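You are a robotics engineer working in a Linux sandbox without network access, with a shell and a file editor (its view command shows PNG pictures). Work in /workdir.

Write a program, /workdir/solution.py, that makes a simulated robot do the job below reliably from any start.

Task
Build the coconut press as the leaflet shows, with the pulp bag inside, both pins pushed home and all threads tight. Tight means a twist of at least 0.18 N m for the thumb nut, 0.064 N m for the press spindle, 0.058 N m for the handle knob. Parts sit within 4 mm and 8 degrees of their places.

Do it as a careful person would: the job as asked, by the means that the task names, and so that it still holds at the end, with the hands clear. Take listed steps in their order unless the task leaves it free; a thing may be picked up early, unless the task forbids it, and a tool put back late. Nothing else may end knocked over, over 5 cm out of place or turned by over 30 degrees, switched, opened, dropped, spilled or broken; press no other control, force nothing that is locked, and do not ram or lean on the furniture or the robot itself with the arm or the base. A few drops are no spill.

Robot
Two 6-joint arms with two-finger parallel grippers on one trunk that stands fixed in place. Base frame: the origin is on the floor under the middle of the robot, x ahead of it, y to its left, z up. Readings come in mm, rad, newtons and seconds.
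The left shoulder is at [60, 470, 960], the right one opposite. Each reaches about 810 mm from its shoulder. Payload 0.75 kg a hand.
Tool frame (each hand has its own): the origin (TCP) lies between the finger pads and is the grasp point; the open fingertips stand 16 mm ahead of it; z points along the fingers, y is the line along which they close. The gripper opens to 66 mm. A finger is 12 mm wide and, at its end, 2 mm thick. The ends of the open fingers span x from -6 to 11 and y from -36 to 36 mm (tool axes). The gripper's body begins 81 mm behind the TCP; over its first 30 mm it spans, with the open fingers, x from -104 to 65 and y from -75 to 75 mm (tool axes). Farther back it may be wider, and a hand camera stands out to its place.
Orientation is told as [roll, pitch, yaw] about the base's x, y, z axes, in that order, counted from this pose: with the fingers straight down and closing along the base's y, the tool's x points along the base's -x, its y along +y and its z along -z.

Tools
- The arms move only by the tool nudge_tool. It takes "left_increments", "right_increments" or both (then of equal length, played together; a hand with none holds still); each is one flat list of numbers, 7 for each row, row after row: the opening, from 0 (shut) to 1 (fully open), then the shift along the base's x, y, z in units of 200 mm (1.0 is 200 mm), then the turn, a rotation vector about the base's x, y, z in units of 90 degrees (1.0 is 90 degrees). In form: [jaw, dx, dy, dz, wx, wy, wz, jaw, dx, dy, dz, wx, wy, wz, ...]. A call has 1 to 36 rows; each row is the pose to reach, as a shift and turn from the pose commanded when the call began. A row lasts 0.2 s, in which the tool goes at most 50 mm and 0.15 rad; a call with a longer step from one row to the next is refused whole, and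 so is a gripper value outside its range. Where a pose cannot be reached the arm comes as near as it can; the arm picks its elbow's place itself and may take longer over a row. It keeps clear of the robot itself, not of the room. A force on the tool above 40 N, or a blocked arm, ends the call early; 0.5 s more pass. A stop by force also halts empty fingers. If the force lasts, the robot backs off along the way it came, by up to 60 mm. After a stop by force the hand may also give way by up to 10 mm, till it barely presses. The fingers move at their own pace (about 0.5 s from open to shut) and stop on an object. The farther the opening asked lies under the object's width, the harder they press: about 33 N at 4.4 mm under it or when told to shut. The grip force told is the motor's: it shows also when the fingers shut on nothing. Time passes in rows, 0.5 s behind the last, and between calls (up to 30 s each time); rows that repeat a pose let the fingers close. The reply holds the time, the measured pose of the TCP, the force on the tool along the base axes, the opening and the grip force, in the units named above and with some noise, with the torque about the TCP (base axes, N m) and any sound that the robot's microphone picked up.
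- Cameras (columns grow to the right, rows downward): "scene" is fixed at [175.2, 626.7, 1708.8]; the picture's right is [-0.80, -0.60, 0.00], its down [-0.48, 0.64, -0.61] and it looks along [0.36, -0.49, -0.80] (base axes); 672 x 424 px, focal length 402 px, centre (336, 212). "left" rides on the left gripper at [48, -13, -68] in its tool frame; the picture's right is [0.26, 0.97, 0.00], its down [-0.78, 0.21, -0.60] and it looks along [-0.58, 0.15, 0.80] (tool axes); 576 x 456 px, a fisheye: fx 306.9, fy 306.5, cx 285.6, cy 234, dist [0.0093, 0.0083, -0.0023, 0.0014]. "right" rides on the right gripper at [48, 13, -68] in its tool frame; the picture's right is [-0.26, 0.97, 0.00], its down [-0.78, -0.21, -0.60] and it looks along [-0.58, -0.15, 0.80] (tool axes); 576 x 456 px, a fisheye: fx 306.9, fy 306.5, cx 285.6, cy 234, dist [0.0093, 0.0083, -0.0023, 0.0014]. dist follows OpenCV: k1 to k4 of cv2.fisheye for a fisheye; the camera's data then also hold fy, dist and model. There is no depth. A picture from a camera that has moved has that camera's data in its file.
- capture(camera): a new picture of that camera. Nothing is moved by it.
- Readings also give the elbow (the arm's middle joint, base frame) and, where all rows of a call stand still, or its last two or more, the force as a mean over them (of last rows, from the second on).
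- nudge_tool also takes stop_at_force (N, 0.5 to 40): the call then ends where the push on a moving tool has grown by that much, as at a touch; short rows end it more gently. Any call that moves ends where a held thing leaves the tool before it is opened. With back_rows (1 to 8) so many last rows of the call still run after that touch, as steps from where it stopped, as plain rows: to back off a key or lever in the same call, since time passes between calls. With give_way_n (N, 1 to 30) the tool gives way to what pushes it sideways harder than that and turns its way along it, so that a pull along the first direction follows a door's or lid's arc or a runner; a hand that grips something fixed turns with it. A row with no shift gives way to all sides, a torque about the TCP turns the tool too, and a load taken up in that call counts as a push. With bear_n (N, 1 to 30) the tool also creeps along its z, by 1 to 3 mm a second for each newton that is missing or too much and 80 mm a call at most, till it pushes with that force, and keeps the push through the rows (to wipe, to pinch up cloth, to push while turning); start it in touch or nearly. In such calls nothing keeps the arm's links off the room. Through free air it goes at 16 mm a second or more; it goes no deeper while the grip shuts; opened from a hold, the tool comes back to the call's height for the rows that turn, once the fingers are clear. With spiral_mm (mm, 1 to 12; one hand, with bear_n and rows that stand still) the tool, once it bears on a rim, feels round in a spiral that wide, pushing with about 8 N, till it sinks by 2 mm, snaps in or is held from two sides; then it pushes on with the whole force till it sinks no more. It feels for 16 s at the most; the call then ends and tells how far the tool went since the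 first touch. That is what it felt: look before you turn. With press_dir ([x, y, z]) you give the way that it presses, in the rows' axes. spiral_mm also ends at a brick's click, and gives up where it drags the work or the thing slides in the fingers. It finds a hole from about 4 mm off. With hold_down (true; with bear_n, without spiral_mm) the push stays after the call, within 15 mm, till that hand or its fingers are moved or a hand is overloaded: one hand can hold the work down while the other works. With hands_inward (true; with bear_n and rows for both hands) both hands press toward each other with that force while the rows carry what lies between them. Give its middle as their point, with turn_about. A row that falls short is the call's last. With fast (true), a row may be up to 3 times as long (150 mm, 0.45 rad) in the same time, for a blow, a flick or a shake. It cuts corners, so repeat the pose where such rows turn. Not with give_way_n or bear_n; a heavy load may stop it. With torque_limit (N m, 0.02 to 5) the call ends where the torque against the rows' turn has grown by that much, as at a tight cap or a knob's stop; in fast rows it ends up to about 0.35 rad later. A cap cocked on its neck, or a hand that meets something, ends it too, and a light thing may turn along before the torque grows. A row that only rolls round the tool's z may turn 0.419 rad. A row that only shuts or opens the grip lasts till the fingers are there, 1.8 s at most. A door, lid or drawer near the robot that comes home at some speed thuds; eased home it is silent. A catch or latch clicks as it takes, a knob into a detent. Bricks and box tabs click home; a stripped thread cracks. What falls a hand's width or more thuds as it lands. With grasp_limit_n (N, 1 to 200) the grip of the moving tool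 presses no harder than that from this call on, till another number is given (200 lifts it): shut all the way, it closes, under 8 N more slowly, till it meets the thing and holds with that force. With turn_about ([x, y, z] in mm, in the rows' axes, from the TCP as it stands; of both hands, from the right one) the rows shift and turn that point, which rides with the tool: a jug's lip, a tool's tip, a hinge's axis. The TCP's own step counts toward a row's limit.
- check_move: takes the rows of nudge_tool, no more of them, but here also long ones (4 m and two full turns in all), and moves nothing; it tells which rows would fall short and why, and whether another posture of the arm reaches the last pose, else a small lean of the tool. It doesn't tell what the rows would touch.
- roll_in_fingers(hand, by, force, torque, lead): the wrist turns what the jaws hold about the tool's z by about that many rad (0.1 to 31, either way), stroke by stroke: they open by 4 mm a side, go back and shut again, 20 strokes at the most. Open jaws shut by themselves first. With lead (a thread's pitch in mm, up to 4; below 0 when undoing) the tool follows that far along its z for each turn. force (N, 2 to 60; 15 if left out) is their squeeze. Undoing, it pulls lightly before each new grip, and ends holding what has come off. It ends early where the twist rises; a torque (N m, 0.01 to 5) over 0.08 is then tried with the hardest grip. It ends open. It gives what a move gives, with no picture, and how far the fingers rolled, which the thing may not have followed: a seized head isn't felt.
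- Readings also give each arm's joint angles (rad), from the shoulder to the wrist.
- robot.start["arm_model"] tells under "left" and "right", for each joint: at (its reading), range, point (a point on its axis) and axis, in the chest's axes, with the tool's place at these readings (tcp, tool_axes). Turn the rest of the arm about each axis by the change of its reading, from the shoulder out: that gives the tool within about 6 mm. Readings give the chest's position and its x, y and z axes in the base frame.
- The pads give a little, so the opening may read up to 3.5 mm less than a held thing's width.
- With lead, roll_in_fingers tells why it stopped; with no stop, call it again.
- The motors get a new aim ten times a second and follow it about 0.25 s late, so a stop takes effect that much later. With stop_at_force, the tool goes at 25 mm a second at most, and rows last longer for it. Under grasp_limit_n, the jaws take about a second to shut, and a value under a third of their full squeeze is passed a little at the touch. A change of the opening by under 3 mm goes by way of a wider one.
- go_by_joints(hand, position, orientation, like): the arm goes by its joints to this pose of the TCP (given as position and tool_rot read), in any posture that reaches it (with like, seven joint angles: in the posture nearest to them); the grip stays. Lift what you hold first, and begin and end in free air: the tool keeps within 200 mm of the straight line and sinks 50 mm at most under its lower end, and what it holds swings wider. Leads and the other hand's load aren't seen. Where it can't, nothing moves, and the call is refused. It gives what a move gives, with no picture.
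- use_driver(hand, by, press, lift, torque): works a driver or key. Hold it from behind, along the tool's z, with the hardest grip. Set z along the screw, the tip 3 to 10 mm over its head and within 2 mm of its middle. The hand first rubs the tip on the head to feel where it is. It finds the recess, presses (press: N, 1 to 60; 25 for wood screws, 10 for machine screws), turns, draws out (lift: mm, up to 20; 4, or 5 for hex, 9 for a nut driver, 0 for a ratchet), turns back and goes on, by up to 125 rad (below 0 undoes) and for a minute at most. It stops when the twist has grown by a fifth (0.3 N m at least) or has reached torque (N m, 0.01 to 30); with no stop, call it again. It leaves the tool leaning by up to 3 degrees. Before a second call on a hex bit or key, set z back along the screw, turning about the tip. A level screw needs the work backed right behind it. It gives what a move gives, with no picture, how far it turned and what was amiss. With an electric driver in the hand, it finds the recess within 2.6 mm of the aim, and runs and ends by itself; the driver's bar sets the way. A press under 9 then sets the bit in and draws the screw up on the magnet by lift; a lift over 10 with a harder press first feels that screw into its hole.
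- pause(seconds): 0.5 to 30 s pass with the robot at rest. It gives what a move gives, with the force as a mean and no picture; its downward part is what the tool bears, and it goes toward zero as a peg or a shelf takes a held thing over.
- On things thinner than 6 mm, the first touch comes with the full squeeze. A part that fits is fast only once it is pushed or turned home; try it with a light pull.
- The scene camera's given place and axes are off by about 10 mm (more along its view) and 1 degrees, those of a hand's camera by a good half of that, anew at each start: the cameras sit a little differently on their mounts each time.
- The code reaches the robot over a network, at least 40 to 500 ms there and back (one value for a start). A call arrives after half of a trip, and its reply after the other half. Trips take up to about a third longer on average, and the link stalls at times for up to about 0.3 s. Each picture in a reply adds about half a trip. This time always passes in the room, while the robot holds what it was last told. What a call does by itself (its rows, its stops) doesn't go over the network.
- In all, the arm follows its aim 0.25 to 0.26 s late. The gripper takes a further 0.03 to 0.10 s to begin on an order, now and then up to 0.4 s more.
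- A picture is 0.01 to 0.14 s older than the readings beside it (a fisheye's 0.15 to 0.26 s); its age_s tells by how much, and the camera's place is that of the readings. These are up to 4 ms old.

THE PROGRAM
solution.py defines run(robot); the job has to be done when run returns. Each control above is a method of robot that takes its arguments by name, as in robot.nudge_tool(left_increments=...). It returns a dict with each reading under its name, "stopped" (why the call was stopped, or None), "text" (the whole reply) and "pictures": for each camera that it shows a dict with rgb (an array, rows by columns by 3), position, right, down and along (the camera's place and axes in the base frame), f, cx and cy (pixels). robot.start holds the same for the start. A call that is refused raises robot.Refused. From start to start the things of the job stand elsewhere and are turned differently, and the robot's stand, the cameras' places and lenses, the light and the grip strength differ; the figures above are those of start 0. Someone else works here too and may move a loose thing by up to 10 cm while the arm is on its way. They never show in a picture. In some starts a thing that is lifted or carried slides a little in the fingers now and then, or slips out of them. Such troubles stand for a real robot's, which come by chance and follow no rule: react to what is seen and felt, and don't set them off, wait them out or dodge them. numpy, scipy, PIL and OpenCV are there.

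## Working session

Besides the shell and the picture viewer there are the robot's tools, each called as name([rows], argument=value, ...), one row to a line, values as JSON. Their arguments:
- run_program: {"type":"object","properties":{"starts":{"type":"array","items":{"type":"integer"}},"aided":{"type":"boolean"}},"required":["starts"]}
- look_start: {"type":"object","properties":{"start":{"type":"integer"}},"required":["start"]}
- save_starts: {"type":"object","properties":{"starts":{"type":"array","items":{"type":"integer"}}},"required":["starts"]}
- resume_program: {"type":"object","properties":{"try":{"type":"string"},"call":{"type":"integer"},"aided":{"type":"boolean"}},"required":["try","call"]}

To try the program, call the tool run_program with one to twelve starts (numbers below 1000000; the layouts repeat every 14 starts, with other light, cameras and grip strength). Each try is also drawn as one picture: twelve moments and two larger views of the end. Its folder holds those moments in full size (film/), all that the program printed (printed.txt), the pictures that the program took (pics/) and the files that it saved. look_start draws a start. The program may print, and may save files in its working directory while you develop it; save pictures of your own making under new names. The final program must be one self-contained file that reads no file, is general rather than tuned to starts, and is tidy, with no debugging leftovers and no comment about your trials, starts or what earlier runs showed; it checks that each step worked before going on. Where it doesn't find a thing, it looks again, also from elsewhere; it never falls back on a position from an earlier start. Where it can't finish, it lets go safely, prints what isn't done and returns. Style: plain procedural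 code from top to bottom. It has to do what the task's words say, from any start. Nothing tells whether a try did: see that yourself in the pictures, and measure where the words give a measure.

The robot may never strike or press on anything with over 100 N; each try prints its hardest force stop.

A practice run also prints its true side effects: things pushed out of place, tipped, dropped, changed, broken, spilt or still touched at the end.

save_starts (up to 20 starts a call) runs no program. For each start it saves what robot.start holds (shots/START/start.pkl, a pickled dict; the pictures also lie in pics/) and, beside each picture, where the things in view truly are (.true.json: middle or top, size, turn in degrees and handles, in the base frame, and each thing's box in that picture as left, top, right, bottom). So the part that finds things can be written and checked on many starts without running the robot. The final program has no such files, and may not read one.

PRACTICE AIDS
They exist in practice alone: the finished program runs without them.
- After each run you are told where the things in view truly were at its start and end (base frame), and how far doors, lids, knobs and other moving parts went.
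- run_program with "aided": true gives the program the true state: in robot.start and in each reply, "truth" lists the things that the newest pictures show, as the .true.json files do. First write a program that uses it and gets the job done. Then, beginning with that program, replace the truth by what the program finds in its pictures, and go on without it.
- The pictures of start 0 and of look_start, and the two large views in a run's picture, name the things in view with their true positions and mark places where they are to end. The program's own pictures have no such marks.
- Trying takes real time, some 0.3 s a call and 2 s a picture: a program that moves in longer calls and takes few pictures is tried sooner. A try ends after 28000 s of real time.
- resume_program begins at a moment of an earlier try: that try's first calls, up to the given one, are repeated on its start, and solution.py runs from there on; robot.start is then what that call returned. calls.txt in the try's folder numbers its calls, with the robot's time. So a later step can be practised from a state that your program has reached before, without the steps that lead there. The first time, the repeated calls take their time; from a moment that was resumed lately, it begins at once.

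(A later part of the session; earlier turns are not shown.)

View /workdir/pics/a.png

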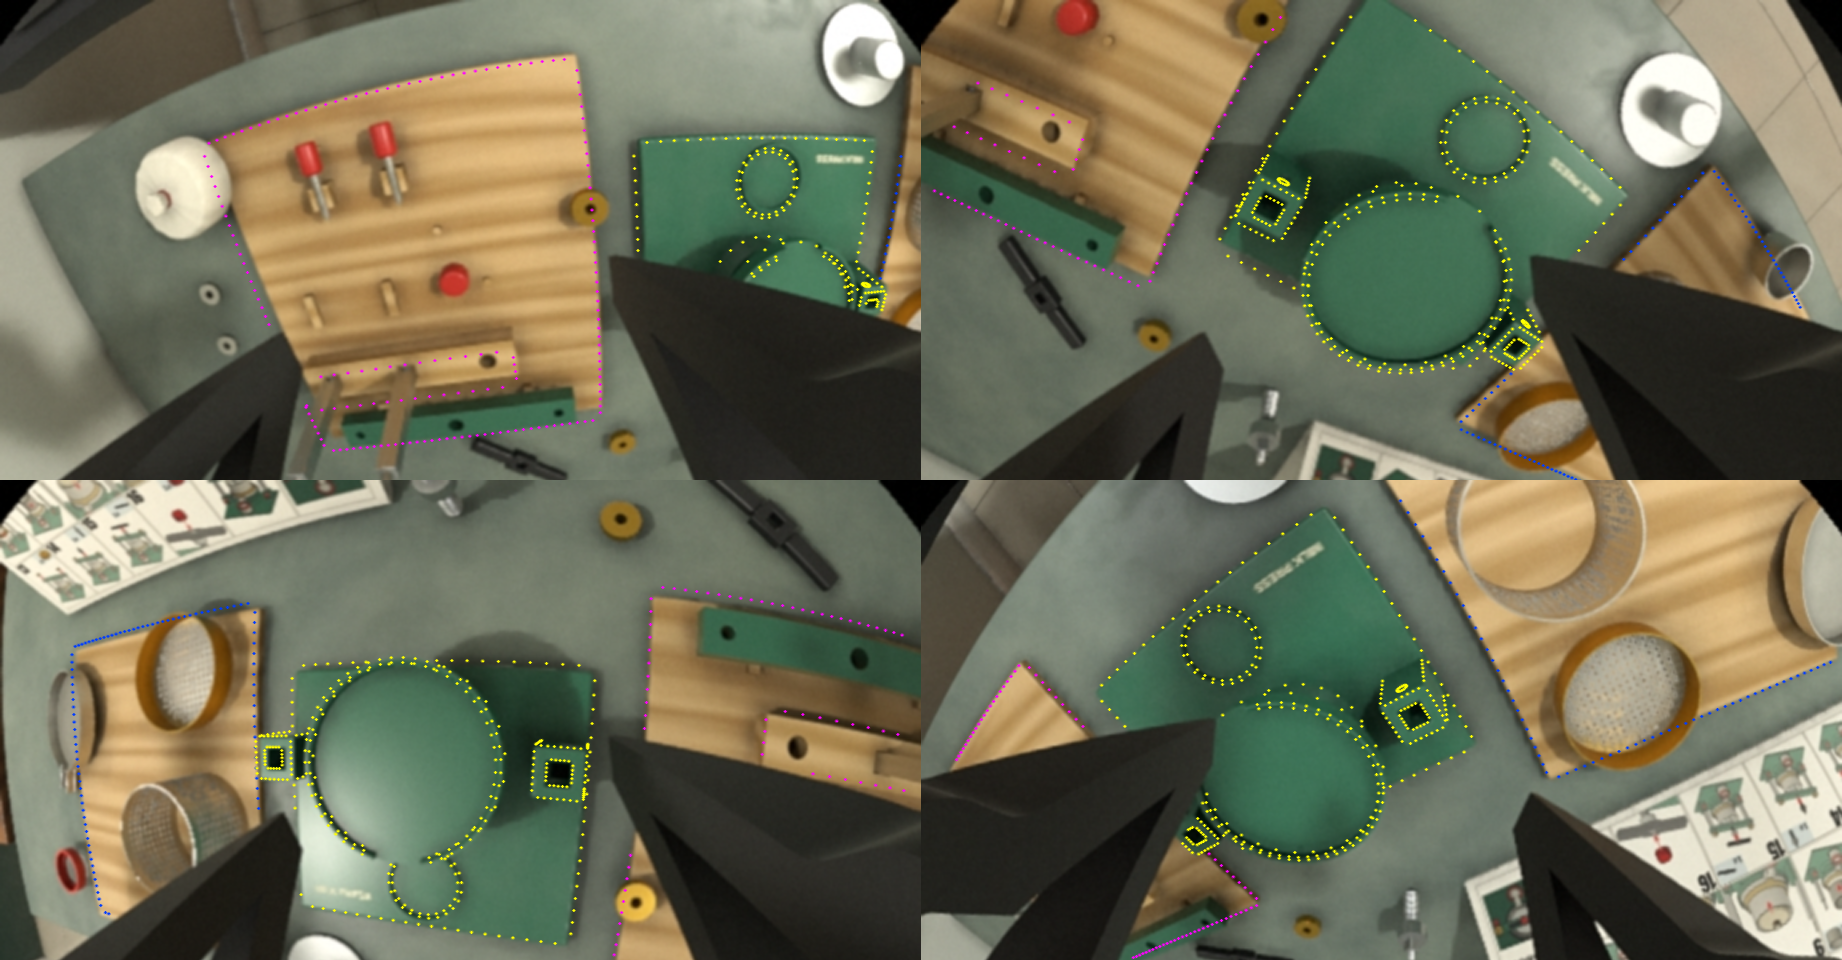

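```bash
cd /workdir; ls; wc -l src/*.py dev/*.py; cat src/a_core.py
```

```text
dev
pics
runs
shots
solution.py
src
start0
  242 src/a_core.py
  114 src/b_shapes.py
  271 src/c_see.py
   85 src/d_find.py
   13 dev/boxcal.py
   20 dev/cam.py
   17 dev/carve.py
   18 dev/col.py
   75 dev/dims.py
  117 dev/edge.py
   36 dev/fing.py
    9 dev/fr1.py
   11 dev/fr2.py
   26 dev/fr3.py
   24 dev/fr4.py
   21 dev/fr5.py
   54 dev/harness.py
   46 dev/kin.py
   43 dev/models0.py
   16 dev/off.py
   15 dev/ortho.py
   77 dev/rob0.py
   70 dev/sfm.py
   38 dev/sfm2.py
   13 dev/sheet.py
   27 dev/t1.py
   17 dev/t2.py
 1515 total
"""Build the coconut press with two arms, guided by the two hand cameras.

Lengths are in mm, angles in rad, poses are 4 x 4 matrices. The arms are read with an error of some degrees, so one
Kalman filter keeps the errors of both arms and the poses of all parts, fed by fitting edge models to the pictures.
"""
import cv2
import numpy as np
from scipy.spatial.transform import Rotation

HANDS = ('left', 'right')
OTHER = {'left': 'right', 'right': 'left'}
SIDE = {'left': -1, 'right': 1}
SHOULDER = {'left': np.array([60., 470, 960]), 'right': np.array([60., -470, 960])}
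ELBOW_OFFSET, LINK, WRIST_TO_TCP, FULL_OPEN = 59.55, 300., 199.74, 66.
JOINT_LOW = np.array([-0.9, -1.3, 0.2, -2.3, 0.28, -2.9])
JOINT_HIGH = np.array([1.7, 1.15, 2.85, 2.3, 2.08, 2.9])
JOINT_STIFFNESS = np.array([200., 265, 227, 78, 37, 10.4]) * 1000
JOINT_PLAY = np.array([2., 2, 2.5, 4, 4, 6]) / 1000
REACH = 594.
TABLE = 740.
DEG = np.pi / 180
UP = np.array([0., 0, 1])
inv, norm = np.linalg.inv, np.linalg.norm

RIG = {}
ARM = {}
PART = {}
FILTER = {}


class Failed(Exception):
    """A step did not work."""


def note(*words):  #DEV
    pass  #DEV


# ---------------------------------------------------------------- poses and kinematics

def shift(v):
    v = np.asarray(v, float)
    T = np.tile(np.eye(4), v.shape[:-1] + (1, 1))
    T[..., :3, 3] = v
    return T


def turn(axis, angle):
    angle = np.asarray(angle, float)
    T = np.tile(np.eye(4), angle.shape + (1, 1))
    i, j = (axis + 1) % 3, (axis + 2) % 3
    T[..., i, i] = T[..., j, j] = np.cos(angle)
    T[..., j, i] = np.sin(angle)
    T[..., i, j] = -T[..., j, i]
    return T


def spin(vector):
    T = np.eye(4)
    T[:3, :3] = cv2.Rodrigues(np.array(vector, float))[0]
    return T


def apply(T, points):
    """Points (n x 3) carried by one pose or by a stack of poses."""
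    return points @ np.swapaxes(T[..., :3, :3], -1, -2) + T[..., None, :3, 3]


def at(T, point):
    return T[..., :3, :3] @ np.asarray(point, float) + T[..., :3, 3]


def twisted(T, twist):
    """The pose shifted by twist[:3] and turned about its own origin by twist[3:]."""
    out = spin(twist[3:]) @ T
    out[:3, 3] = T[:3, 3] + twist[:3]
    return out


def twist_between(A, B):
    return np.r_[B[:3, 3] - A[:3, 3], Rotation.from_matrix(B[:3, :3] @ A[:3, :3].T).as_rotvec()]


def lever(offset):
    """Matrix that turns a twist about one point into the same twist about a point that far off."""
    M = np.eye(6)
    M[:3, 3:] = np.cross(np.eye(3), offset).T
    return M


def tool_pose(point, heading, tilt, roll=0.):
    """Fingers down, then leant by tilt so that they point toward heading."""
    return shift(point) @ turn(2, heading) @ turn(1, -np.asarray(tilt)) @ turn(2, roll) @ turn(1, np.pi)


def frames(h, q):
    """The frames of the six joints and of the tool."""
    s = SIDE[h]
    out = [shift(SHOULDER[h]) @ turn(2, s * q[..., 0])]
    out.append(out[-1] @ turn(1, q[..., 1]))
    out.append(out[-1] @ shift((ELBOW_OFFSET, 0, LINK)) @ turn(1, q[..., 2] - np.pi / 2))
    out.append(out[-1] @ shift((LINK, 0, 0)) @ turn(0, s * q[..., 3]))
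    out.append(out[-1] @ turn(1, q[..., 4]))
    out.append(out[-1] @ turn(0, s * q[..., 5]))
    out.append(out[-1] @ shift((WRIST_TO_TCP, 0, 0)) @ turn(1, np.pi / 2))
    return out


def forward(h, q):
    return frames(h, q)[6]


def inverse(h, T):
    """Joint angles for tool poses, and how far the wrist then is from the shoulder."""
    wrist = T[..., :3, 3] - WRIST_TO_TCP * T[..., :3, 2] - SHOULDER[h]
    far, upper, crook = norm(wrist, axis=-1), np.hypot(ELBOW_OFFSET, LINK), np.arctan2(ELBOW_OFFSET, LINK)
    waist = np.arctan2(wrist[..., 1], wrist[..., 0])
    bend = np.arccos(np.clip((far ** 2 - upper ** 2 - LINK ** 2) / (2 * upper * LINK), -1, 1))
    shoulder = np.arccos(wrist[..., 2] / far) - np.arctan2(LINK * np.sin(bend), upper + LINK * np.cos(bend)) - crook
    M = turn(1, np.pi / 2 - shoulder - bend - crook) @ turn(2, -waist) @ T @ turn(1, -np.pi / 2)
    s = SIDE[h]
    return np.stack([s * waist, shoulder, bend + crook, s * np.arctan2(M[..., 1, 0], -M[..., 2, 0]),
                     np.arccos(np.clip(M[..., 0, 0], -1, 1)), s * np.arctan2(M[..., 0, 1], M[..., 0, 2])], -1), far


def jacobian(h, q, point):
    """Twist of the hand about the point, per joint angle."""
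    F = frames(h, q)
    s = SIDE[h]
    axes = np.array([s * F[0][:3, 2], F[1][:3, 1], F[2][:3, 1], s * F[3][:3, 0], F[4][:3, 1], s * F[5][:3, 0]])
    return np.r_[np.cross(axes, point - np.array([T[:3, 3] for T in F[:6]])).T, axes.T]


# ---------------------------------------------------------------- talking to the robot

def take_reply(reply):
    """Keep a reply; the coarse joint readings are refined by the finer reading of the tool's pose."""
    RIG['reply'] = reply
    for h in HANDS:
        q = np.delete(reply[h + '_joint angles'], 2)
        read = shift(reply[h + '_position']) @ turn(1, np.pi)
        read[:3, :3] = Rotation.from_euler('xyz', reply[h + '_tool_rot']).as_matrix() @ read[:3, :3]
        T = forward(h, q)
        weight = np.repeat([10., 2000], 3)
        rows = np.r_[jacobian(h, q, T[:3, 3]) * weight[:, None], 1600 * np.eye(6)]
        q = q + np.linalg.lstsq(rows, np.r_[twist_between(T, read) * weight, np.zeros(6)], rcond=None)[0]
        ARM[h].update(read=q, width=reply[h + '_width'])


def joint_error(h):
    """What the true joint angles have beyond their readings."""
    x = FILTER['x'][ARM[h]['slot']]
    return x[6:12] + x[12:]


def joints(h):
    return ARM[h]['read'] + joint_error(h)


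def tool(h):
    return forward(h, joints(h))


def lead(h, q, way):
    """How far the command must be ahead of joints that move in the given directions, against sag and friction."""
    F = frames(h, q)
    out = [(T[:3, 3] - SHOULDER[h]) @ F[0][:3, 0] / 1e6 for T in (F[2], F[3], F[6])]
    load = np.dot(out, (0.35, 0.45, 0.2))
    sag = np.array([0, 64 * load, 22 * (0.6 * out[1] + 0.4 * out[2] - out[0]), 0, 16 * (out[2] - out[1]), 0])
    friction = np.array([0.0026, 0.008 + 30 * load, 0.006, 0.003, 0.004, 0.003])
    learnt = ARM[h]['learnt']
    return learnt[0] - sag + way * (friction + learnt[1])


def send(h, path, still=1, extra=None, free=False, **options):
    """Play joint readings to be reached, one a row. extra adds to the commands; a free move teaches the lead."""
    arm = ARM[h]
    commands, travel = [], np.zeros(6)
    for k, q in enumerate(path):
        step = q - arm['aim']
        way = np.clip(arm['way'] + step / 0.0006, -1, 1)
        more = 0 if extra is None else extra[k]
        if k == 0 and np.abs(way - arm['way'])[:3].max() > 0.9:
            commands.append(arm['aim'] + lead(h, q, way))
        travel = np.where(travel * step >= 0, travel + step, step)
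        commands.append(q + lead(h, q, way) + more)
        arm.update(aim=q, way=way)
    poses = [arm['command']]
    for T in forward(h, np.array(commands + commands[-1:] * still)):
        last, gap = poses[-1], twist_between(poses[-1], T)
        count = int(max(norm(gap[:3]) / 49, norm(gap[3:]) / 0.148)) + 1
        poses += [twisted(last, gap * (i + 1) / count) for i in range(count)]
    for first in range(1, len(poses), 36):
        batch = poses[first:first + 36]
        rows = [np.r_[arm['jaw'] / FULL_OPEN, twist_between(arm['command'], T) / np.repeat([200, np.pi / 2], 3)]
                for T in batch]
        take_reply(RIG['robot'].nudge_tool(**{h + '_increments': np.ravel(rows).tolist()}, **options))
        arm['command'] = batch[-1]
        if RIG['reply']['stopped']:
            note('STOPPED', RIG['reply']['stopped'])  #DEV
            arm.update(command=forward(h, arm['read']), aim=arm['read'], way=np.zeros(6))
            return False
    if free:
        miss = np.clip(arm['aim'] - arm['read'], -0.02, 0.02) * (np.abs(travel) > 0.008)
        arm['learnt'] += np.outer((0.35, 0.2), (0.5, 1, 0.7, 0.3, 0.5, 0.3)) * np.array([miss, miss * arm['way']])
    return True


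def joint_line(h, start, end, pace=1.):
    """Joint angles from start to end, one a row, easing in and out."""
    probe = forward(h, np.linspace(start, end, 9))
    steps = np.array([twist_between(A, B) for A, B in zip(probe, probe[1:])])
    rows = 8 * max(norm(steps[:, :3], axis=1).max() / 44, norm(steps[:, 3:], axis=1).max() / 0.138) / pace
    weights = np.r_[0.5, np.ones(int(rows)), 0.5, 0.15]
    return start + np.outer(np.cumsum(weights) / weights.sum(), end - start)


def set_jaw(h, opening, force=200):
    """Open or shut the fingers; the arm keeps its command."""
    ARM[h]['jaw'] = min(opening, FULL_OPEN)
    rows = [ARM[h]['jaw'] / FULL_OPEN, 0, 0, 0, 0, 0, 0] * 2
    take_reply(RIG['robot'].nudge_tool(**{h + '_increments': rows}, grasp_limit_n=force))


def start_up(robot):
    """Set up the state, and give each arm a command that is known exactly."""
    cv2.setNumThreads(1)
    RIG.update(robot=robot, random=np.random.default_rng(0))
    PART.clear()
    spread = np.tile(np.r_[4, 4, 6, [0.01] * 3, [0.014] * 3, [0.04] * 3, JOINT_PLAY], 2)
    FILTER.update(x=np.zeros(36), cov=np.diag(spread ** 2))
    for k, h in enumerate(HANDS):
        ARM[h] = dict(slot=np.arange(18) + 18 * k, jaw=FULL_OPEN, way=np.zeros(6), learnt=np.zeros((2, 6)),
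                      seen_from=np.zeros(6))
    take_reply(robot.start)
    for h in HANDS:
        T = shift((0, 0, 10)) @ forward(h, ARM[h]['read'])
        angles = Rotation.from_matrix((T @ turn(1, np.pi))[:3, :3]).as_euler('xyz')
        take_reply(robot.go_by_joints(hand=h, position=T[:3, 3].tolist(), orientation=angles.tolist()))
        ARM[h].update(command=T, aim=ARM[h]['read'])
```

```bash
cd /workdir; cat src/b_shapes.py src/c_see.py src/d_find.py
```

```text
# ---------------------------------------------------------------- shapes of the parts
# An edge sample is a row of point, direction and radius (not zero for the outline of a cylinder).
# A solid is a row of roundness, centre x and y, two sizes (half sides, or inner and outer radius), bottom and top.

def ring(r, z, centre=(0, 0), n=40, arc=(0, 360)):
    a = DEG * (arc[0] + (arc[1] - arc[0]) * (np.arange(n) + 0.5) / n)
    return np.c_[centre[0] + r * np.cos(a), centre[1] + r * np.sin(a), z + 0 * a, -np.sin(a), np.cos(a), 0 * a, 0 * a]


def line(a, b, n=8, r=0.):
    along = np.subtract(b, a) / norm(np.subtract(b, a))
    return np.c_[np.linspace(a, b, n + 2)[1:-1], np.tile(along, (n, 1)), np.full(n, r)]


def flanks(r, z0, z1, n=6):
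    return np.r_[line((0, 0, z0), (0, 0, z1), n, r), line((0, 0, z0), (0, 0, z1), n, -r)]


def oblong(hx, hy, z, centre=(0, 0), n=(5, 5)):
    corner = [(centre[0] + a * hx, centre[1] + b * hy, z) for a, b in ((-1, -1), (1, -1), (1, 1), (-1, 1))]
    return np.vstack([line(corner[i], corner[(i + 1) % 4], n[i % 2]) for i in range(4)])


def uprights(hx, hy, z0, z1, centre=(0, 0), n=6):
    corners = [(centre[0] + a * hx, centre[1] + b * hy) for a in (-1, 1) for b in (-1, 1)]
    return np.vstack([line((*c, z0), (*c, z1), n) for c in corners])


def cross_hole(r, x, y, z):
    return ring(r, y, (x, z), 14)[:, [0, 2, 1, 3, 5, 4, 6]]


def tube(inner, outer, z0, z1, centre=(0, 0)):
    return 1, *centre, inner, outer, z0, z1


def box(hx, hy, z0, z1, centre=(0, 0)):
    return 0, *centre, hx, hy, z0, z1


def shape(edges, solids, colour=None, paint=(), level=0., turns=0):
    """paint: points of the given colour. level: height of the clearest edges. turns: half turns that look unlike."""
    solids = np.array(solids, float).reshape(-1, 7)
    paint = np.vstack(paint)[:, :3] if colour else None
    edges = np.vstack(edges)
    return dict(edges=edges, solids=solids, colour=colour, paint=paint, level=level, turns=turns,
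                radius=norm(edges[:, :3], axis=1).max() + 5)


SOCKETS = ((-95, 33), (95, 33))
MIDDLE, CUP_RING, RACK = (0, 33), (0, -62.5), (70, -30)
SHAPES = {
    'board': shape([oblong(160, 140, 10, n=(36, 36))], [box(160, 140, 0, 10)],
                   'wood', [oblong(150, 130, 10), oblong(120, 100, 10)], 10, 1),
    'rack': shape([oblong(160, 140, 10, n=(36, 36)), oblong(18, 95, 32.4, RACK, (4, 14))],
                  [box(160, 140, 0, 10), box(18, 95, 0, 32.4, RACK)],
                  'wood', [oblong(150, 130, 10), oblong(120, 100, 10)], 10, 2),
    'base': shape([oblong(112, 99, 12, n=(20, 20)), ring(63, 71, MIDDLE, 48, (-72, 252)),
                   ring(60, 71, MIDDLE, 48, (-72, 252)), ring(60, 66, MIDDLE, 24, (-72, 252)), ring(63, 57, MIDDLE, 24),
                   ring(49.5, 12, MIDDLE, 24), ring(29, 14.5, CUP_RING, 24), ring(26, 14.5, CUP_RING, 24)]
                  + [e for c in SOCKETS for e in (oblong(15, 15, 62, c, (7, 7)), oblong(7.4, 7.4, 62, c),
                                                  uprights(15, 15, 12, 62, c), cross_hole(3.3, c[0], 18, 49))],
                  [box(112, 99, 0, 12), tube(0, 63, 57, 66, MIDDLE), tube(60, 63, 65, 71, MIDDLE),
                   tube(0, 49.5, 0, 60, MIDDLE)] + [box(15, 15, 0, 62, c) for c in SOCKETS],
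                  'green', [oblong(100, 88, 12), ring(40, 66, MIDDLE, 8)], 12, 2),
    'column': shape([uprights(7, 7, 3, 149, n=16), oblong(7, 7, 149), oblong(7, 7, 2.5), flanks(3.8, 149, 177),
                     cross_hole(3.3, 0, -7, 25), cross_hole(3.3, 0, 7, 25)],
                    [box(7, 7, 2.5, 149), tube(0, 3.8, 149, 179)], 'steel', [oblong(5.5, 5.5, 149)], 149, 1),
    'pin': shape([flanks(8, 40, 60, 8), flanks(2.8, 5, 38, 10), ring(7.6, 61, n=24), ring(7.8, 38.8, n=24)],
                 [tube(0, 7.8, 38.8, 61), tube(0, 2.8, 0, 40)], 'red', [ring(8, 45, n=10), ring(8, 55, n=10)], 12, 2),
    'cup': shape([ring(27, 32), ring(25, 32), ring(23.3, 2, n=20), ring(24.5, 0, n=20)],
                 [tube(25, 27, 30, 32), tube(24, 25.3, 4, 30), tube(0, 24, 0, 2)], 'steel', [ring(26, 32, n=12), ring(12, 2, n=8)], 32),
    'sieve': shape([ring(28.1, 25), ring(24.9, 25)], [tube(24.9, 28.1, 12, 25), tube(20, 22, 0, 12)],
                   'red', [ring(26.5, 25, n=16)], 25),
    'pan': shape([ring(58.3, 18, n=56, arc=(-78, 258)), ring(56.5, 18, n=56, arc=(-78, 258)),
                  line((-11.5, -58, 13.5), (-11.5, -86, 13.5), 10), line((11.5, -58, 13.5), (11.5, -86, 13.5), 10)],
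                 [tube(56.5, 58.3, 0, 18), tube(0, 57, 0, 2), box(11.5, 14, 0, 13.5, (0, -72))],
                 'steel', [ring(40, 2, n=12), line((0, -58, 3), (0, -86, 3), 6)], 18, 2),
    'dish': shape([ring(52.5, 26, n=56), ring(51, 26, n=56), ring(51, 4), ring(52.5, 0)],
                  [tube(51, 52.5, 0, 26), tube(0, 52, 0, 4)], 'brass', [ring(51, 16, n=20), ring(52.5, 14, n=20)], 26),
    'barrel': shape([ring(47.3, 70, n=56), ring(45.6, 70, n=56), ring(45.6, 0, n=28), ring(47.3, 0, n=28),
                     flanks(47.3, 0, 70)], [tube(45.6, 47.3, 0, 70)], 'steel', [ring(46.5, 70, n=24)], 70),
    'bag': shape([ring(39.5, 31), ring(39.5, 7), ring(8, 54, n=12)], [tube(0, 39.5, 7, 31), tube(0, 34, 0, 38), tube(0, 8, 0, 54)],
                 'white', [ring(30, 38, n=12), ring(18, 39, n=8)], 30),
    'disc': shape([ring(42.2, 7), ring(42.2, 0, n=24), ring(15.6, 40, n=28), ring(15.6, 7, n=16), flanks(15.6, 7, 40)],
                  [tube(0, 42.2, 0, 7), tube(0, 15.6, 0, 40)], 'steel', [ring(34, 7, n=12), ring(8, 40, n=6)], 7),
    'bar': shape([oblong(111, 15, 18, n=(26, 6)), oblong(111, 15, 0, n=(16, 4)), uprights(111, 15, 0, 18, n=3),
                  ring(3.9, 18, (-95, 0), 14), ring(3.9, 18, (95, 0), 14), ring(6.6, 18, n=20)],
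                 [box(111, 15, 0, 18)], 'green', [oblong(104, 10, 18, n=(10, 1))], 18, 1),
    'washer': shape([ring(10.8, 6, n=28), ring(4, 6, n=14), ring(10.8, 0, n=20)], [tube(0, 10.8, 0, 6)],
                    'steel', [ring(7.5, 6, n=10)], 6),
    'nut': shape([ring(13.7, 14, n=32), ring(3.5, 14, n=12), ring(13.7, 0, n=28), flanks(13.7, 0, 14, 3)],
                 [tube(0, 13.7, 0, 14)], 'brass', [ring(9, 14, n=10)], 14),
    'spindle': shape([flanks(6, 2, 48, 10), ring(6, 0, n=12), ring(14, 50, n=24), ring(14, 62, n=32), flanks(3, 76, 88, 4)],
                     [tube(0, 6, 0, 50), tube(0, 14, 50, 62), box(5, 5, 62, 74), tube(0, 3, 74, 90)],
                     'steel', [ring(10, 62, n=10)], 62),
    'handle': shape([e for z in (0, 12) for s in (-1, 1) for e in (
        line((14, 7 * s, z), (60, 7 * s, z)), line((-14, 7 * s, z), (-60, 7 * s, z)),
        line((60 * s, -7, z), (60 * s, 7, z), 4), line((-10, 11.7 * s, z), (10, 11.7 * s, z), 4))] + [oblong(5.2, 5.2, 12, n=(3, 3))],
                    [box(60, 7, 0, 12), box(11.7, 11.7, 0, 12)], 'black', [line((15, 0, 12), (60, 0, 12)), line((-15, 0, 12), (-60, 0, 12))], 12, 1),
    'knob': shape([ring(12, 16, n=32), ring(12, 0, n=28), flanks(12, 0, 16, 3)], [tube(0, 12, 0, 16)], 'red',
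                  [ring(8, 16, n=10), ring(3, 16, n=4)], 16),
}


def finger_edges(width):
    sides = []
    for s in (-1, 1):
        y = s * (width / 2 + np.array([1.9, 13.23, 0, 5.53]))
        sides += [line((7.97, y[0], 16), (13.19, y[1], -10), 14), line((-1.81, y[2], 16), (-22, y[3], -40), 20),
                  line((7, y[2], 16), (-0.8, y[2], 16), 6)]
    return np.vstack(sides)


# ---------------------------------------------------------------- what is known, and how pictures improve it

def put(name, T, spread, holder=None):
    """Note a part's pose (in the tool's frame if a hand holds it) and how unsure it is."""
    if name not in PART:
        count = len(FILTER['x'])
        FILTER.update(x=np.pad(FILTER['x'], (0, 6)), cov=np.pad(FILTER['cov'], (0, 6)))
        PART[name] = dict(slot=np.arange(count, count + 6), kind=name.split()[0], built=False)
    part = PART[name]
    part.update(T=T, holder=holder, lost=False)
    FILTER['cov'][part['slot']] = FILTER['cov'][:, part['slot']] = 0
    loosen(name, spread)


def loosen(name, spread):
    slot = PART[name]['slot']
    FILTER['cov'][slot, slot] += np.square(spread)


def pose(name):
    part = PART[name]
    return tool(part['holder']) @ part['T'] if part['holder'] else part['T']


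def shape_of(name):
    return SHAPES[name.split()[0]]


def camera_mount(h, error):
    along = np.array([-0.5765, -0.153 * SIDE[h], 0.8027])
    right = np.array([-0.256 * SIDE[h], 0.9666, 0])
    T = shift((47.7, 12.6 * SIDE[h], -68.1))
    T[:3, :3] = Rotation.from_matrix(np.c_[right, np.cross(along, right), along]).as_matrix()
    return twisted(T, error)


def pixels(pic, points):
    """Where points of the room lie in a fisheye picture."""
    X = (points - pic['camera'][:3, 3]) @ pic['camera'][:3, :3]
    r = np.hypot(X[..., 0], X[..., 1]) + 1e-9
    angle = np.arctan2(r, X[..., 2])
    scale = angle * np.polyval([*pic['dist'][::-1], 1], angle * angle) / r
    return X[..., :2] * scale[..., None] * (pic['f'], pic['fy']) + (pic['cx'], pic['cy'])


def place_camera(pic):
    h = pic['hand']
    pic['tool'] = forward(h, pic['read'] + joint_error(h))
    pic['camera'] = pic['tool'] @ camera_mount(h, FILTER['x'][ARM[h]['slot'][:6]])


def attend(pic):
    """Turn to a picture: the joints' play is forgotten as far as the arm has moved since the last one."""
    arm = ARM[pic['hand']]
    slot = arm['slot'][12:]
    keep = 0.85 * np.exp(-norm(pic['read'] - arm['seen_from']) / 0.5)
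    FILTER['x'][slot] *= keep
    FILTER['cov'][slot] *= keep
    FILTER['cov'][:, slot] *= keep
    FILTER['cov'][slot, slot] += (1 - keep ** 2) * JOINT_PLAY ** 2
    arm['seen_from'] = pic['read']
    place_camera(pic)
    clear = np.zeros(pic['rgb'].shape[:2], np.uint8)
    cv2.circle(clear, (int(pic['cx']), int(pic['cy'])), 315, 1, -1)
    clear[:4] = clear[-4:] = clear[:, :4] = clear[:, -4:] = 0
    sections = [(16, -2, 8, 0, 2), (-10, -11, 13.2, 2, 13.3), (-36, -21, 19, 5, 24), (-42, -24, 25, 6, 27),
                (-50, -26, 27, 7, 29), (-58, -22, 22, 7, 29), (-70, -18, 18, 7, 29)]
    for s in (-1, 1):
        for pair in zip(sections, sections[1:]):
            corners = [(x, s * (pic['width'] / 2 + y), z) for z, *size in pair for x in size[:2]
                       for y in np.linspace(*size[2:], 4)]
            hull = cv2.convexHull(pixels(pic, apply(pic['tool'], np.array(corners))).round().astype(np.int32))
            cv2.fillConvexPoly(clear, hull, 0)
    pic['clear'] = cv2.erode(clear, np.ones((7, 7), np.uint8)) > 0


def snap(h):
    """A new picture from a hand's camera."""
    pic = dict(RIG['robot'].capture(camera=h)['pictures'][h])
    T = shift(pic['position'])
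    T[:3, :3] = Rotation.from_matrix(np.c_[pic['right'], pic['down'], pic['along']]).as_matrix()
    pic.update(hand=h, width=ARM[h]['width'], read=inverse(h, T @ inv(camera_mount(h, np.zeros(6))))[0],
               rgb=cv2.GaussianBlur(np.asarray(pic['rgb'], np.uint8), (0, 0), 0.6))
    ARM[h]['read'] = pic['read']
    attend(pic)
    return pic


def shade(points, eye, solids):
    """Which points the solids hide from the eye."""
    ray = eye - points
    ray = np.where(np.abs(ray) < 1e-9, 1e-9, ray)
    hidden = np.zeros(len(points), bool)

    def slab(axis, low, high):
        return np.sort([(low - points[:, axis]) / ray[:, axis], (high - points[:, axis]) / ray[:, axis]], axis=0)

    def cylinder(centre, radius):
        start = points[:, :2] - centre
        a, b = (ray[:, :2] ** 2).sum(1), (start * ray[:, :2]).sum(1)
        root = np.sqrt(np.maximum(b * b - a * ((start ** 2).sum(1) - radius ** 2), 0))
        return np.array([-b - root, root - b]) / a

    skin = 0.25
    for is_round, x, y, a, b, z0, z1 in solids:
        spans = [cylinder((x, y), b - skin)] if is_round else [slab(0, x - a + skin, x + a - skin),
                                                               slab(1, y - b + skin, y + b - skin)]
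        spans = np.array(spans + [slab(2, z0 + skin, z1 - skin)])
        enter, leave = spans[:, 0].max(0, initial=0), spans[:, 1].min(0, initial=1)
        hit = leave > enter
        if is_round and a:
            bore = cylinder((x, y), a + skin)
            hit &= (enter < bore[0]) | (leave > bore[1])
        hidden |= hit
    return hidden


def in_sight(pic, name, T, local):
    """For points of a part: their places in the room and in the picture, and whether they can be seen."""
    eye, points = pic['camera'][:3, 3], apply(T, local)
    uv = pixels(pic, points)
    if name == 'fingers':
        return points, uv, np.all((uv > 8) & (uv < np.array(pic['clear'].shape[::-1]) - 8), axis=1)
    seen = sample(pic['clear'], uv)
    others = [(other, pose(other)) for other, part in PART.items() if other != name and not part['lost']]
    for other, U in [(name, T)] + others:
        if not seen.any():
            break
        sight, off = T[:3, 3] - eye, U[:3, 3] - eye
        apart = norm(off - sight * np.clip(off @ sight / (sight @ sight), 0, 1))
        if apart < shape_of(other)['radius'] + shape_of(name)['radius']:
            start = points[seen] if other == name else points[seen] + (eye - points[seen]) * 0.015
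            seen[seen] = ~shade(apply(inv(U), start), at(inv(U), eye), shape_of(other)['solids'])
    return points, uv, seen


def sample(image, uv):
    return image[np.clip(uv[..., 1] + 0.5, 0, image.shape[0] - 1).astype(np.int32),
                 np.clip(uv[..., 0] + 0.5, 0, image.shape[1] - 1).astype(np.int32)]


def expected_edges(pic, name, T):
    """Visible edge samples: pixel, normal, pixel shift per twist of the part, and distance from the camera."""
    edges = finger_edges(pic['width']) if name == 'fingers' else shape_of(name)['edges']
    along, radius = edges[:, 3:6], edges[:, 6:]
    toward = at(inv(T), pic['camera'][:3, 3]) - edges[:, :3]
    toward -= along * (toward * along).sum(1, keepdims=True)
    far = norm(toward, axis=1, keepdims=True) + 1e-9
    sine = np.minimum(np.abs(radius) / far, 1)
    local = edges[:, :3] + (np.abs(radius) * sine * toward + radius * np.sqrt(1 - sine ** 2) * np.cross(along, toward)) / far
    points, uv, seen = in_sight(pic, name, T, local)
    points, uv = points[seen], uv[seen]
    slope = np.stack([pixels(pic, points + 0.01 * axis) - uv for axis in np.eye(3)], -1) / 0.01
    tangent = np.einsum('nij,nj->ni', slope, along[seen] @ T[:3, :3].T)
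    normal = tangent[:, ::-1] * (-1, 1) / (norm(tangent, axis=1, keepdims=True) + 1e-12)
    slope = np.concatenate([slope, np.cross((points - T[:3, 3])[:, None], slope)], -1)
    return uv, normal, slope, norm(points - pic['camera'][:3, 3], axis=1)


def grain(pic):
    """Edge direction at every pixel, as cosine and sine of twice its angle, scaled by how clear the edge is."""
    if 'grain' not in pic:
        image = cv2.GaussianBlur(np.log(pic['rgb'].astype(np.float32) + 25), (0, 0), 0.6)
        image = cv2.transform(image, 2 * np.eye(3) - 0.4)
        gx, gy = cv2.Sobel(image, -1, 1, 0, scale=1 / 8), cv2.Sobel(image, -1, 0, 1, scale=1 / 8)
        xx, xy, yy = [cv2.transform(a * b, np.ones((1, 3))) for a, b in ((gx, gx), (gx, gy), (gy, gy))]
        size = np.sqrt(xx + yy)
        field = cv2.merge([xx - yy, 2 * xy]) / (size * (size + 0.05) + 1e-9)[..., None]
        pic['grain'] = (127 * cv2.GaussianBlur(field, (0, 0), 1.2)).astype(np.int8)
    return pic['grain']


def best_twist(pics, views, cov):
    """The twist, among all that are likely, that lays the edge samples best on the pictures' edges."""
    stride = sum(len(view[0]) for view in views) // 200 + 1
    views = [[column[::stride] for column in view] for view in views]
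    root = np.linalg.cholesky(cov + 1e-12 * np.eye(6))
    across = np.vstack([np.einsum('na,nak->nk', normal, slope) for _, normal, slope, _ in views]) @ root
    _, size, axes = np.linalg.svd(across / np.sqrt(len(across)), full_matrices=False)
    step = 1.5
    while np.prod(2 * (2.8 * size // step) + 1) > 40000:
        step *= 1.1
    ticks = [np.arange(-n, n + 1) * step / (s + 1e-9) for s, n in zip(size, 2.8 * size // step)]
    grid = np.stack(np.meshgrid(*ticks), -1).reshape(-1, 6)
    grid = grid[(grid ** 2).sum(1) < 13]
    twists = (grid @ axes @ root.T).astype(np.float32)
    score = 0
    for pic, (uv, normal, slope, _) in zip(pics, views):
        moved = (twists @ slope.reshape(-1, 6).T.astype(np.float32)).reshape(len(twists), -1, 2) + np.float32(uv)
        wanted = np.c_[normal[:, 0] ** 2 - normal[:, 1] ** 2, 2 * normal.prod(1)].astype(np.float32)
        score = score + sample(grain(pic), moved).reshape(len(twists), -1) @ wanted.ravel()
    return twists[np.argmax(score * (1 - 0.01 * (grid ** 2).sum(1)))].astype(float)


def edge_offsets(pic, uv, normal, window):
    """How far along each normal the nearest clear edge lies, and how clear it is (0 to 1)."""
    steps = np.arange(-int(2.5 * window) - 1, int(2.5 * window) + 1.1, 0.5)
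    colour = 0
    for aside in (-1.5, 0, 1.5):
        grid = np.float32((uv + aside * normal[:, ::-1] * (-1, 1))[:, None] + steps[:, None] * normal[:, None])
        colour = colour + cv2.remap(pic['rgb'], grid, None, cv2.INTER_CUBIC, borderMode=cv2.BORDER_REPLICATE) / 3
    change = norm(colour[:, 2:] - colour[:, :-2], axis=2) / (colour.mean((1, 2))[:, None] + 25)
    before, here, after = change[:, :-2], change[:, 1:-1], change[:, 2:]
    peak = (here >= before) & (here > after) & (here > 0.02)
    offset = steps[2:-2] + 0.25 * peak * (before - after) / np.minimum(before - 2 * here + after, -1e-9)
    clarity = peak * here / (here + 0.06)
    best = np.arange(len(uv)), np.argmax(clarity * np.exp(-0.3 * (offset / window) ** 2), axis=1)
    return offset[best], clarity[best]


def fit(pics, name, T, cov):
    """Fit a part's edges to pictures. Gives its pose, the information on it, and the share of edges that matched."""
    def look_at(U):
        pairs = [(pic, expected_edges(pic, name, U)) for pic in pics]
        return [pair for pair in pairs if len(pair[1][0]) >= 10]

    pairs = look_at(T)
    if not pairs:
        return T, None, 0.
    twist, prior = best_twist(*zip(*pairs), cov), inv(cov + 1e-12 * np.eye(6))
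    for window in (3, 1.8, 1.2, 1):
        pairs = look_at(twisted(T, twist))
        if not pairs:
            return T, None, 0.
        columns = [(np.einsum('na,nak->nk', normal, slope), *edge_offsets(pic, uv, normal, window), far)
                   for pic, (uv, normal, slope, far) in pairs]
        rows, offset, clarity, far = [np.concatenate(column) for column in zip(*columns)]
        noise = np.hypot(0.6 * window, 50 / far)
        step = np.zeros(6)
        for _ in range(4):
            weight = 0.15 * clarity / (noise ** 2 + (offset - rows @ step) ** 2)
            information = rows.T @ (rows * weight[:, None])
            step = np.linalg.solve(information + prior, rows.T @ (weight * offset) - prior @ twist)
        twist = twist + step
    match = np.mean(np.minimum(2 * clarity, 1) * (np.abs(offset - rows @ step) < 1.4 * noise))
    return twisted(T, twist), information, match


def observe(pic, name, least=0.45):
    """Correct the part's pose and the arms' errors by the newest picture. Tells whether the part was seen."""
    h, cov = pic['hand'], FILTER['cov']
    holder = h if name == 'fingers' else PART[name]['holder']
    q = {h: pic['read'] + joint_error(h), OTHER[h]: joints(OTHER[h])}
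    carrier = forward(holder, q[holder]) if holder else np.eye(4)
    T = carrier if name == 'fingers' else carrier @ PART[name]['T']
    J = np.zeros((6, len(cov)))
    J[:, ARM[h]['slot'][:6]] = -lever(T[:3, 3] - pic['camera'][:3, 3]) @ np.kron(np.eye(2), pic['tool'][:3, :3])
    J[:, ARM[h]['slot'][6:]] = -np.tile(jacobian(h, q[h], T[:3, 3]), 2)
    if holder:
        J[:, ARM[holder]['slot'][6:]] += np.tile(jacobian(holder, q[holder], T[:3, 3]), 2)
    if name != 'fingers':
        J[:, PART[name]['slot']] = np.kron(np.eye(2), carrier[:3, :3])
    expected = J @ cov @ J.T + np.diag(np.repeat([0.1, 0.0005], 3) ** 2)
    found, information, match = fit([pic], name, T, expected)
    twist = twist_between(T, found)
    surprise = twist @ np.linalg.solve(expected, twist)
    note('  saw', name, match, 'chi %.0f' % surprise, twist[:3], twist[3:] / DEG)  #DEV
    RIG.get('draw', note)(pic, name, found, match) if 'draw' in RIG else None  #DEV
    if match < least or surprise > 50:
        return False
    gain = cov @ J.T @ inv(expected)
    change = gain @ twist
    cov -= gain @ (expected - inv(inv(expected) + information)) @ gain.T
    FILTER['cov'] = (cov + cov.T) / 2
    FILTER['x'][:36] += change[:36]
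    for part in PART.values():
        part['T'] = twisted(part['T'], change[part['slot']])
    place_camera(pic)
    return True


# ---------------------------------------------------------------- finding things

CELL = 2.
MAP = np.stack(np.meshgrid(np.arange(200, 900, CELL), np.arange(-680, 640, CELL), indexing='ij'), -1)


def likeness(rgb, colour):
    """How well pixels fit a colour, from 0 to 1."""
    light = np.log(rgb.astype(np.float32) + 8)
    red, blue, bright = light[..., 0] - light[..., 1], light[..., 2] - light[..., 1], rgb.max(-1) / 255
    limits = {'wood': lambda: (red - 0.02, 0.4 - red, -0.16 - blue, bright - 0.3),
              'green': lambda: (-0.25 - red, -0.03 - blue),
              'red': lambda: (red - 0.4, red + blue - 0.15),
              'brass': lambda: (red + 0.1, -0.1 - blue - 2.4 * red, -0.2 - blue),
              'steel': lambda: (red + 0.07, 0.14 - red, blue + 0.2, bright - 0.25),
              'white': lambda: (red + 0.07, 0.1 - red, blue + 0.15, bright - 0.65),
              'black': lambda: (red + 0.15, 0.2 - red, blue + 0.2, 0.36 - bright)}[colour]()
    return np.clip(0.5 + np.min(limits, axis=0) / 0.08, 0, 1)


def ground(xy):
    """Height of the table, or of the board that lies there."""
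    height = np.full(xy.shape[:-1], TABLE)
    for name in {'rack', 'board'} & set(PART):
        local = (xy - pose(name)[:2, 3]) @ pose(name)[:2, :2]
        height[np.all(np.abs(local) < (160, 140), axis=-1)] += 10
    return height


def plan_view(pics, height, layer):
    """The mean, over the pictures, of a layer of each, laid out on the map at the given heights."""
    points = np.dstack([MAP, np.broadcast_to(height, MAP.shape[:2])])
    total, count = np.zeros(MAP.shape[:2] + (3,), np.float32), np.zeros(MAP.shape[:2], np.float32)
    for pic in pics:
        eye = pic['camera'][:3, 3]
        span = 1.1 * (eye[2] - np.mean(height))
        near = tuple(slice(*np.searchsorted(ticks, (c - span, c + span))) for ticks, c in zip((MAP[:, 0, 0], MAP[0, :, 1]), eye))
        if min(points[near].shape[:2]) > 2:
            uv = np.float32(pixels(pic, points[near]))
            weight = sample(pic['clear'], uv) * np.maximum(1 - (norm(MAP[near] - eye[:2], axis=-1) / span) ** 2, 0)
            total[near] += weight[..., None] * layer(cv2.remap(pic['rgb'], uv, None, cv2.INTER_LINEAR))
            count[near] += weight
    return total / (count[..., None] + 0.15)


def edges_and_colour(rgb, colour):
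    image = cv2.transform(np.log(rgb.astype(np.float32) + 25), 2 * np.eye(3) - 0.4)
    gx, gy = cv2.Sobel(image, -1, 0, 1, scale=1 / 8), cv2.Sobel(image, -1, 1, 0, scale=1 / 8)
    xx, xy, yy = [cv2.transform(a * b, np.ones((1, 3))) for a, b in ((gx, gx), (gx, gy), (gy, gy))]
    size = xx + yy + 0.008
    return cv2.merge([(xx - yy) / size, 2 * xy / size, np.float32(likeness(rgb, colour))])


def guesses(pics, name, rest, count):
    """The poses at which the plan view looks most like the part as it rests."""
    form = shape_of(name)
    floor = cv2.blur(ground(MAP), (9, 9))
    view = plan_view(pics, floor + form['level'], lambda rgb: edges_and_colour(rgb, form['colour']))
    view = cv2.split(cv2.GaussianBlur(view, (0, 0), 0.8))
    half = int(form['radius'] / CELL) + 1
    best, best_yaw = np.zeros(floor.shape), np.zeros(floor.shape)
    yaws = np.arange(0, max(180 * form['turns'], 1), 3 if half > 50 else 6) * DEG
    for yaw in yaws:
        T = turn(2, yaw) @ rest
        along = form['edges'][:, 3:6] @ T[:3, :3].T
        points = apply(T, form['edges'][:, :3]) + form['edges'][:, 6:] * np.cross(along, UP)
        use = (np.abs(points[:, 2] - form['level']) < 5) & (np.abs(along[:, 2]) < 0.7)
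        along, paint = along[use], apply(T, form['paint'])
        scores = []
        for layer, where, values in zip(view, (points[use], points[use], paint),
                                        (along[:, 1] ** 2 - along[:, 0] ** 2, -2 * along[:, 0] * along[:, 1], 1)):
            kernel = np.zeros((2 * half + 1,) * 2, np.float32)
            np.add.at(kernel, tuple(np.round(where[:, :2] / CELL + half).astype(int).T), values / len(where))
            scores.append(cv2.filter2D(layer, -1, kernel, borderType=cv2.BORDER_CONSTANT))
        score = (scores[0] + scores[1] + 0.05) * (scores[2] + 0.15)
        best_yaw[score > best] = yaw
        best = np.maximum(best, score)
    out = []
    for _ in range(count):
        i, j = np.unravel_index(best.argmax(), best.shape)
        out.append(shift((*MAP[i, j], floor[i, j])) @ turn(2, best_yaw[i, j]) @ rest)
        cv2.circle(best, (int(j), int(i)), max(half // 2, 6), 0, -1)
    return out
```

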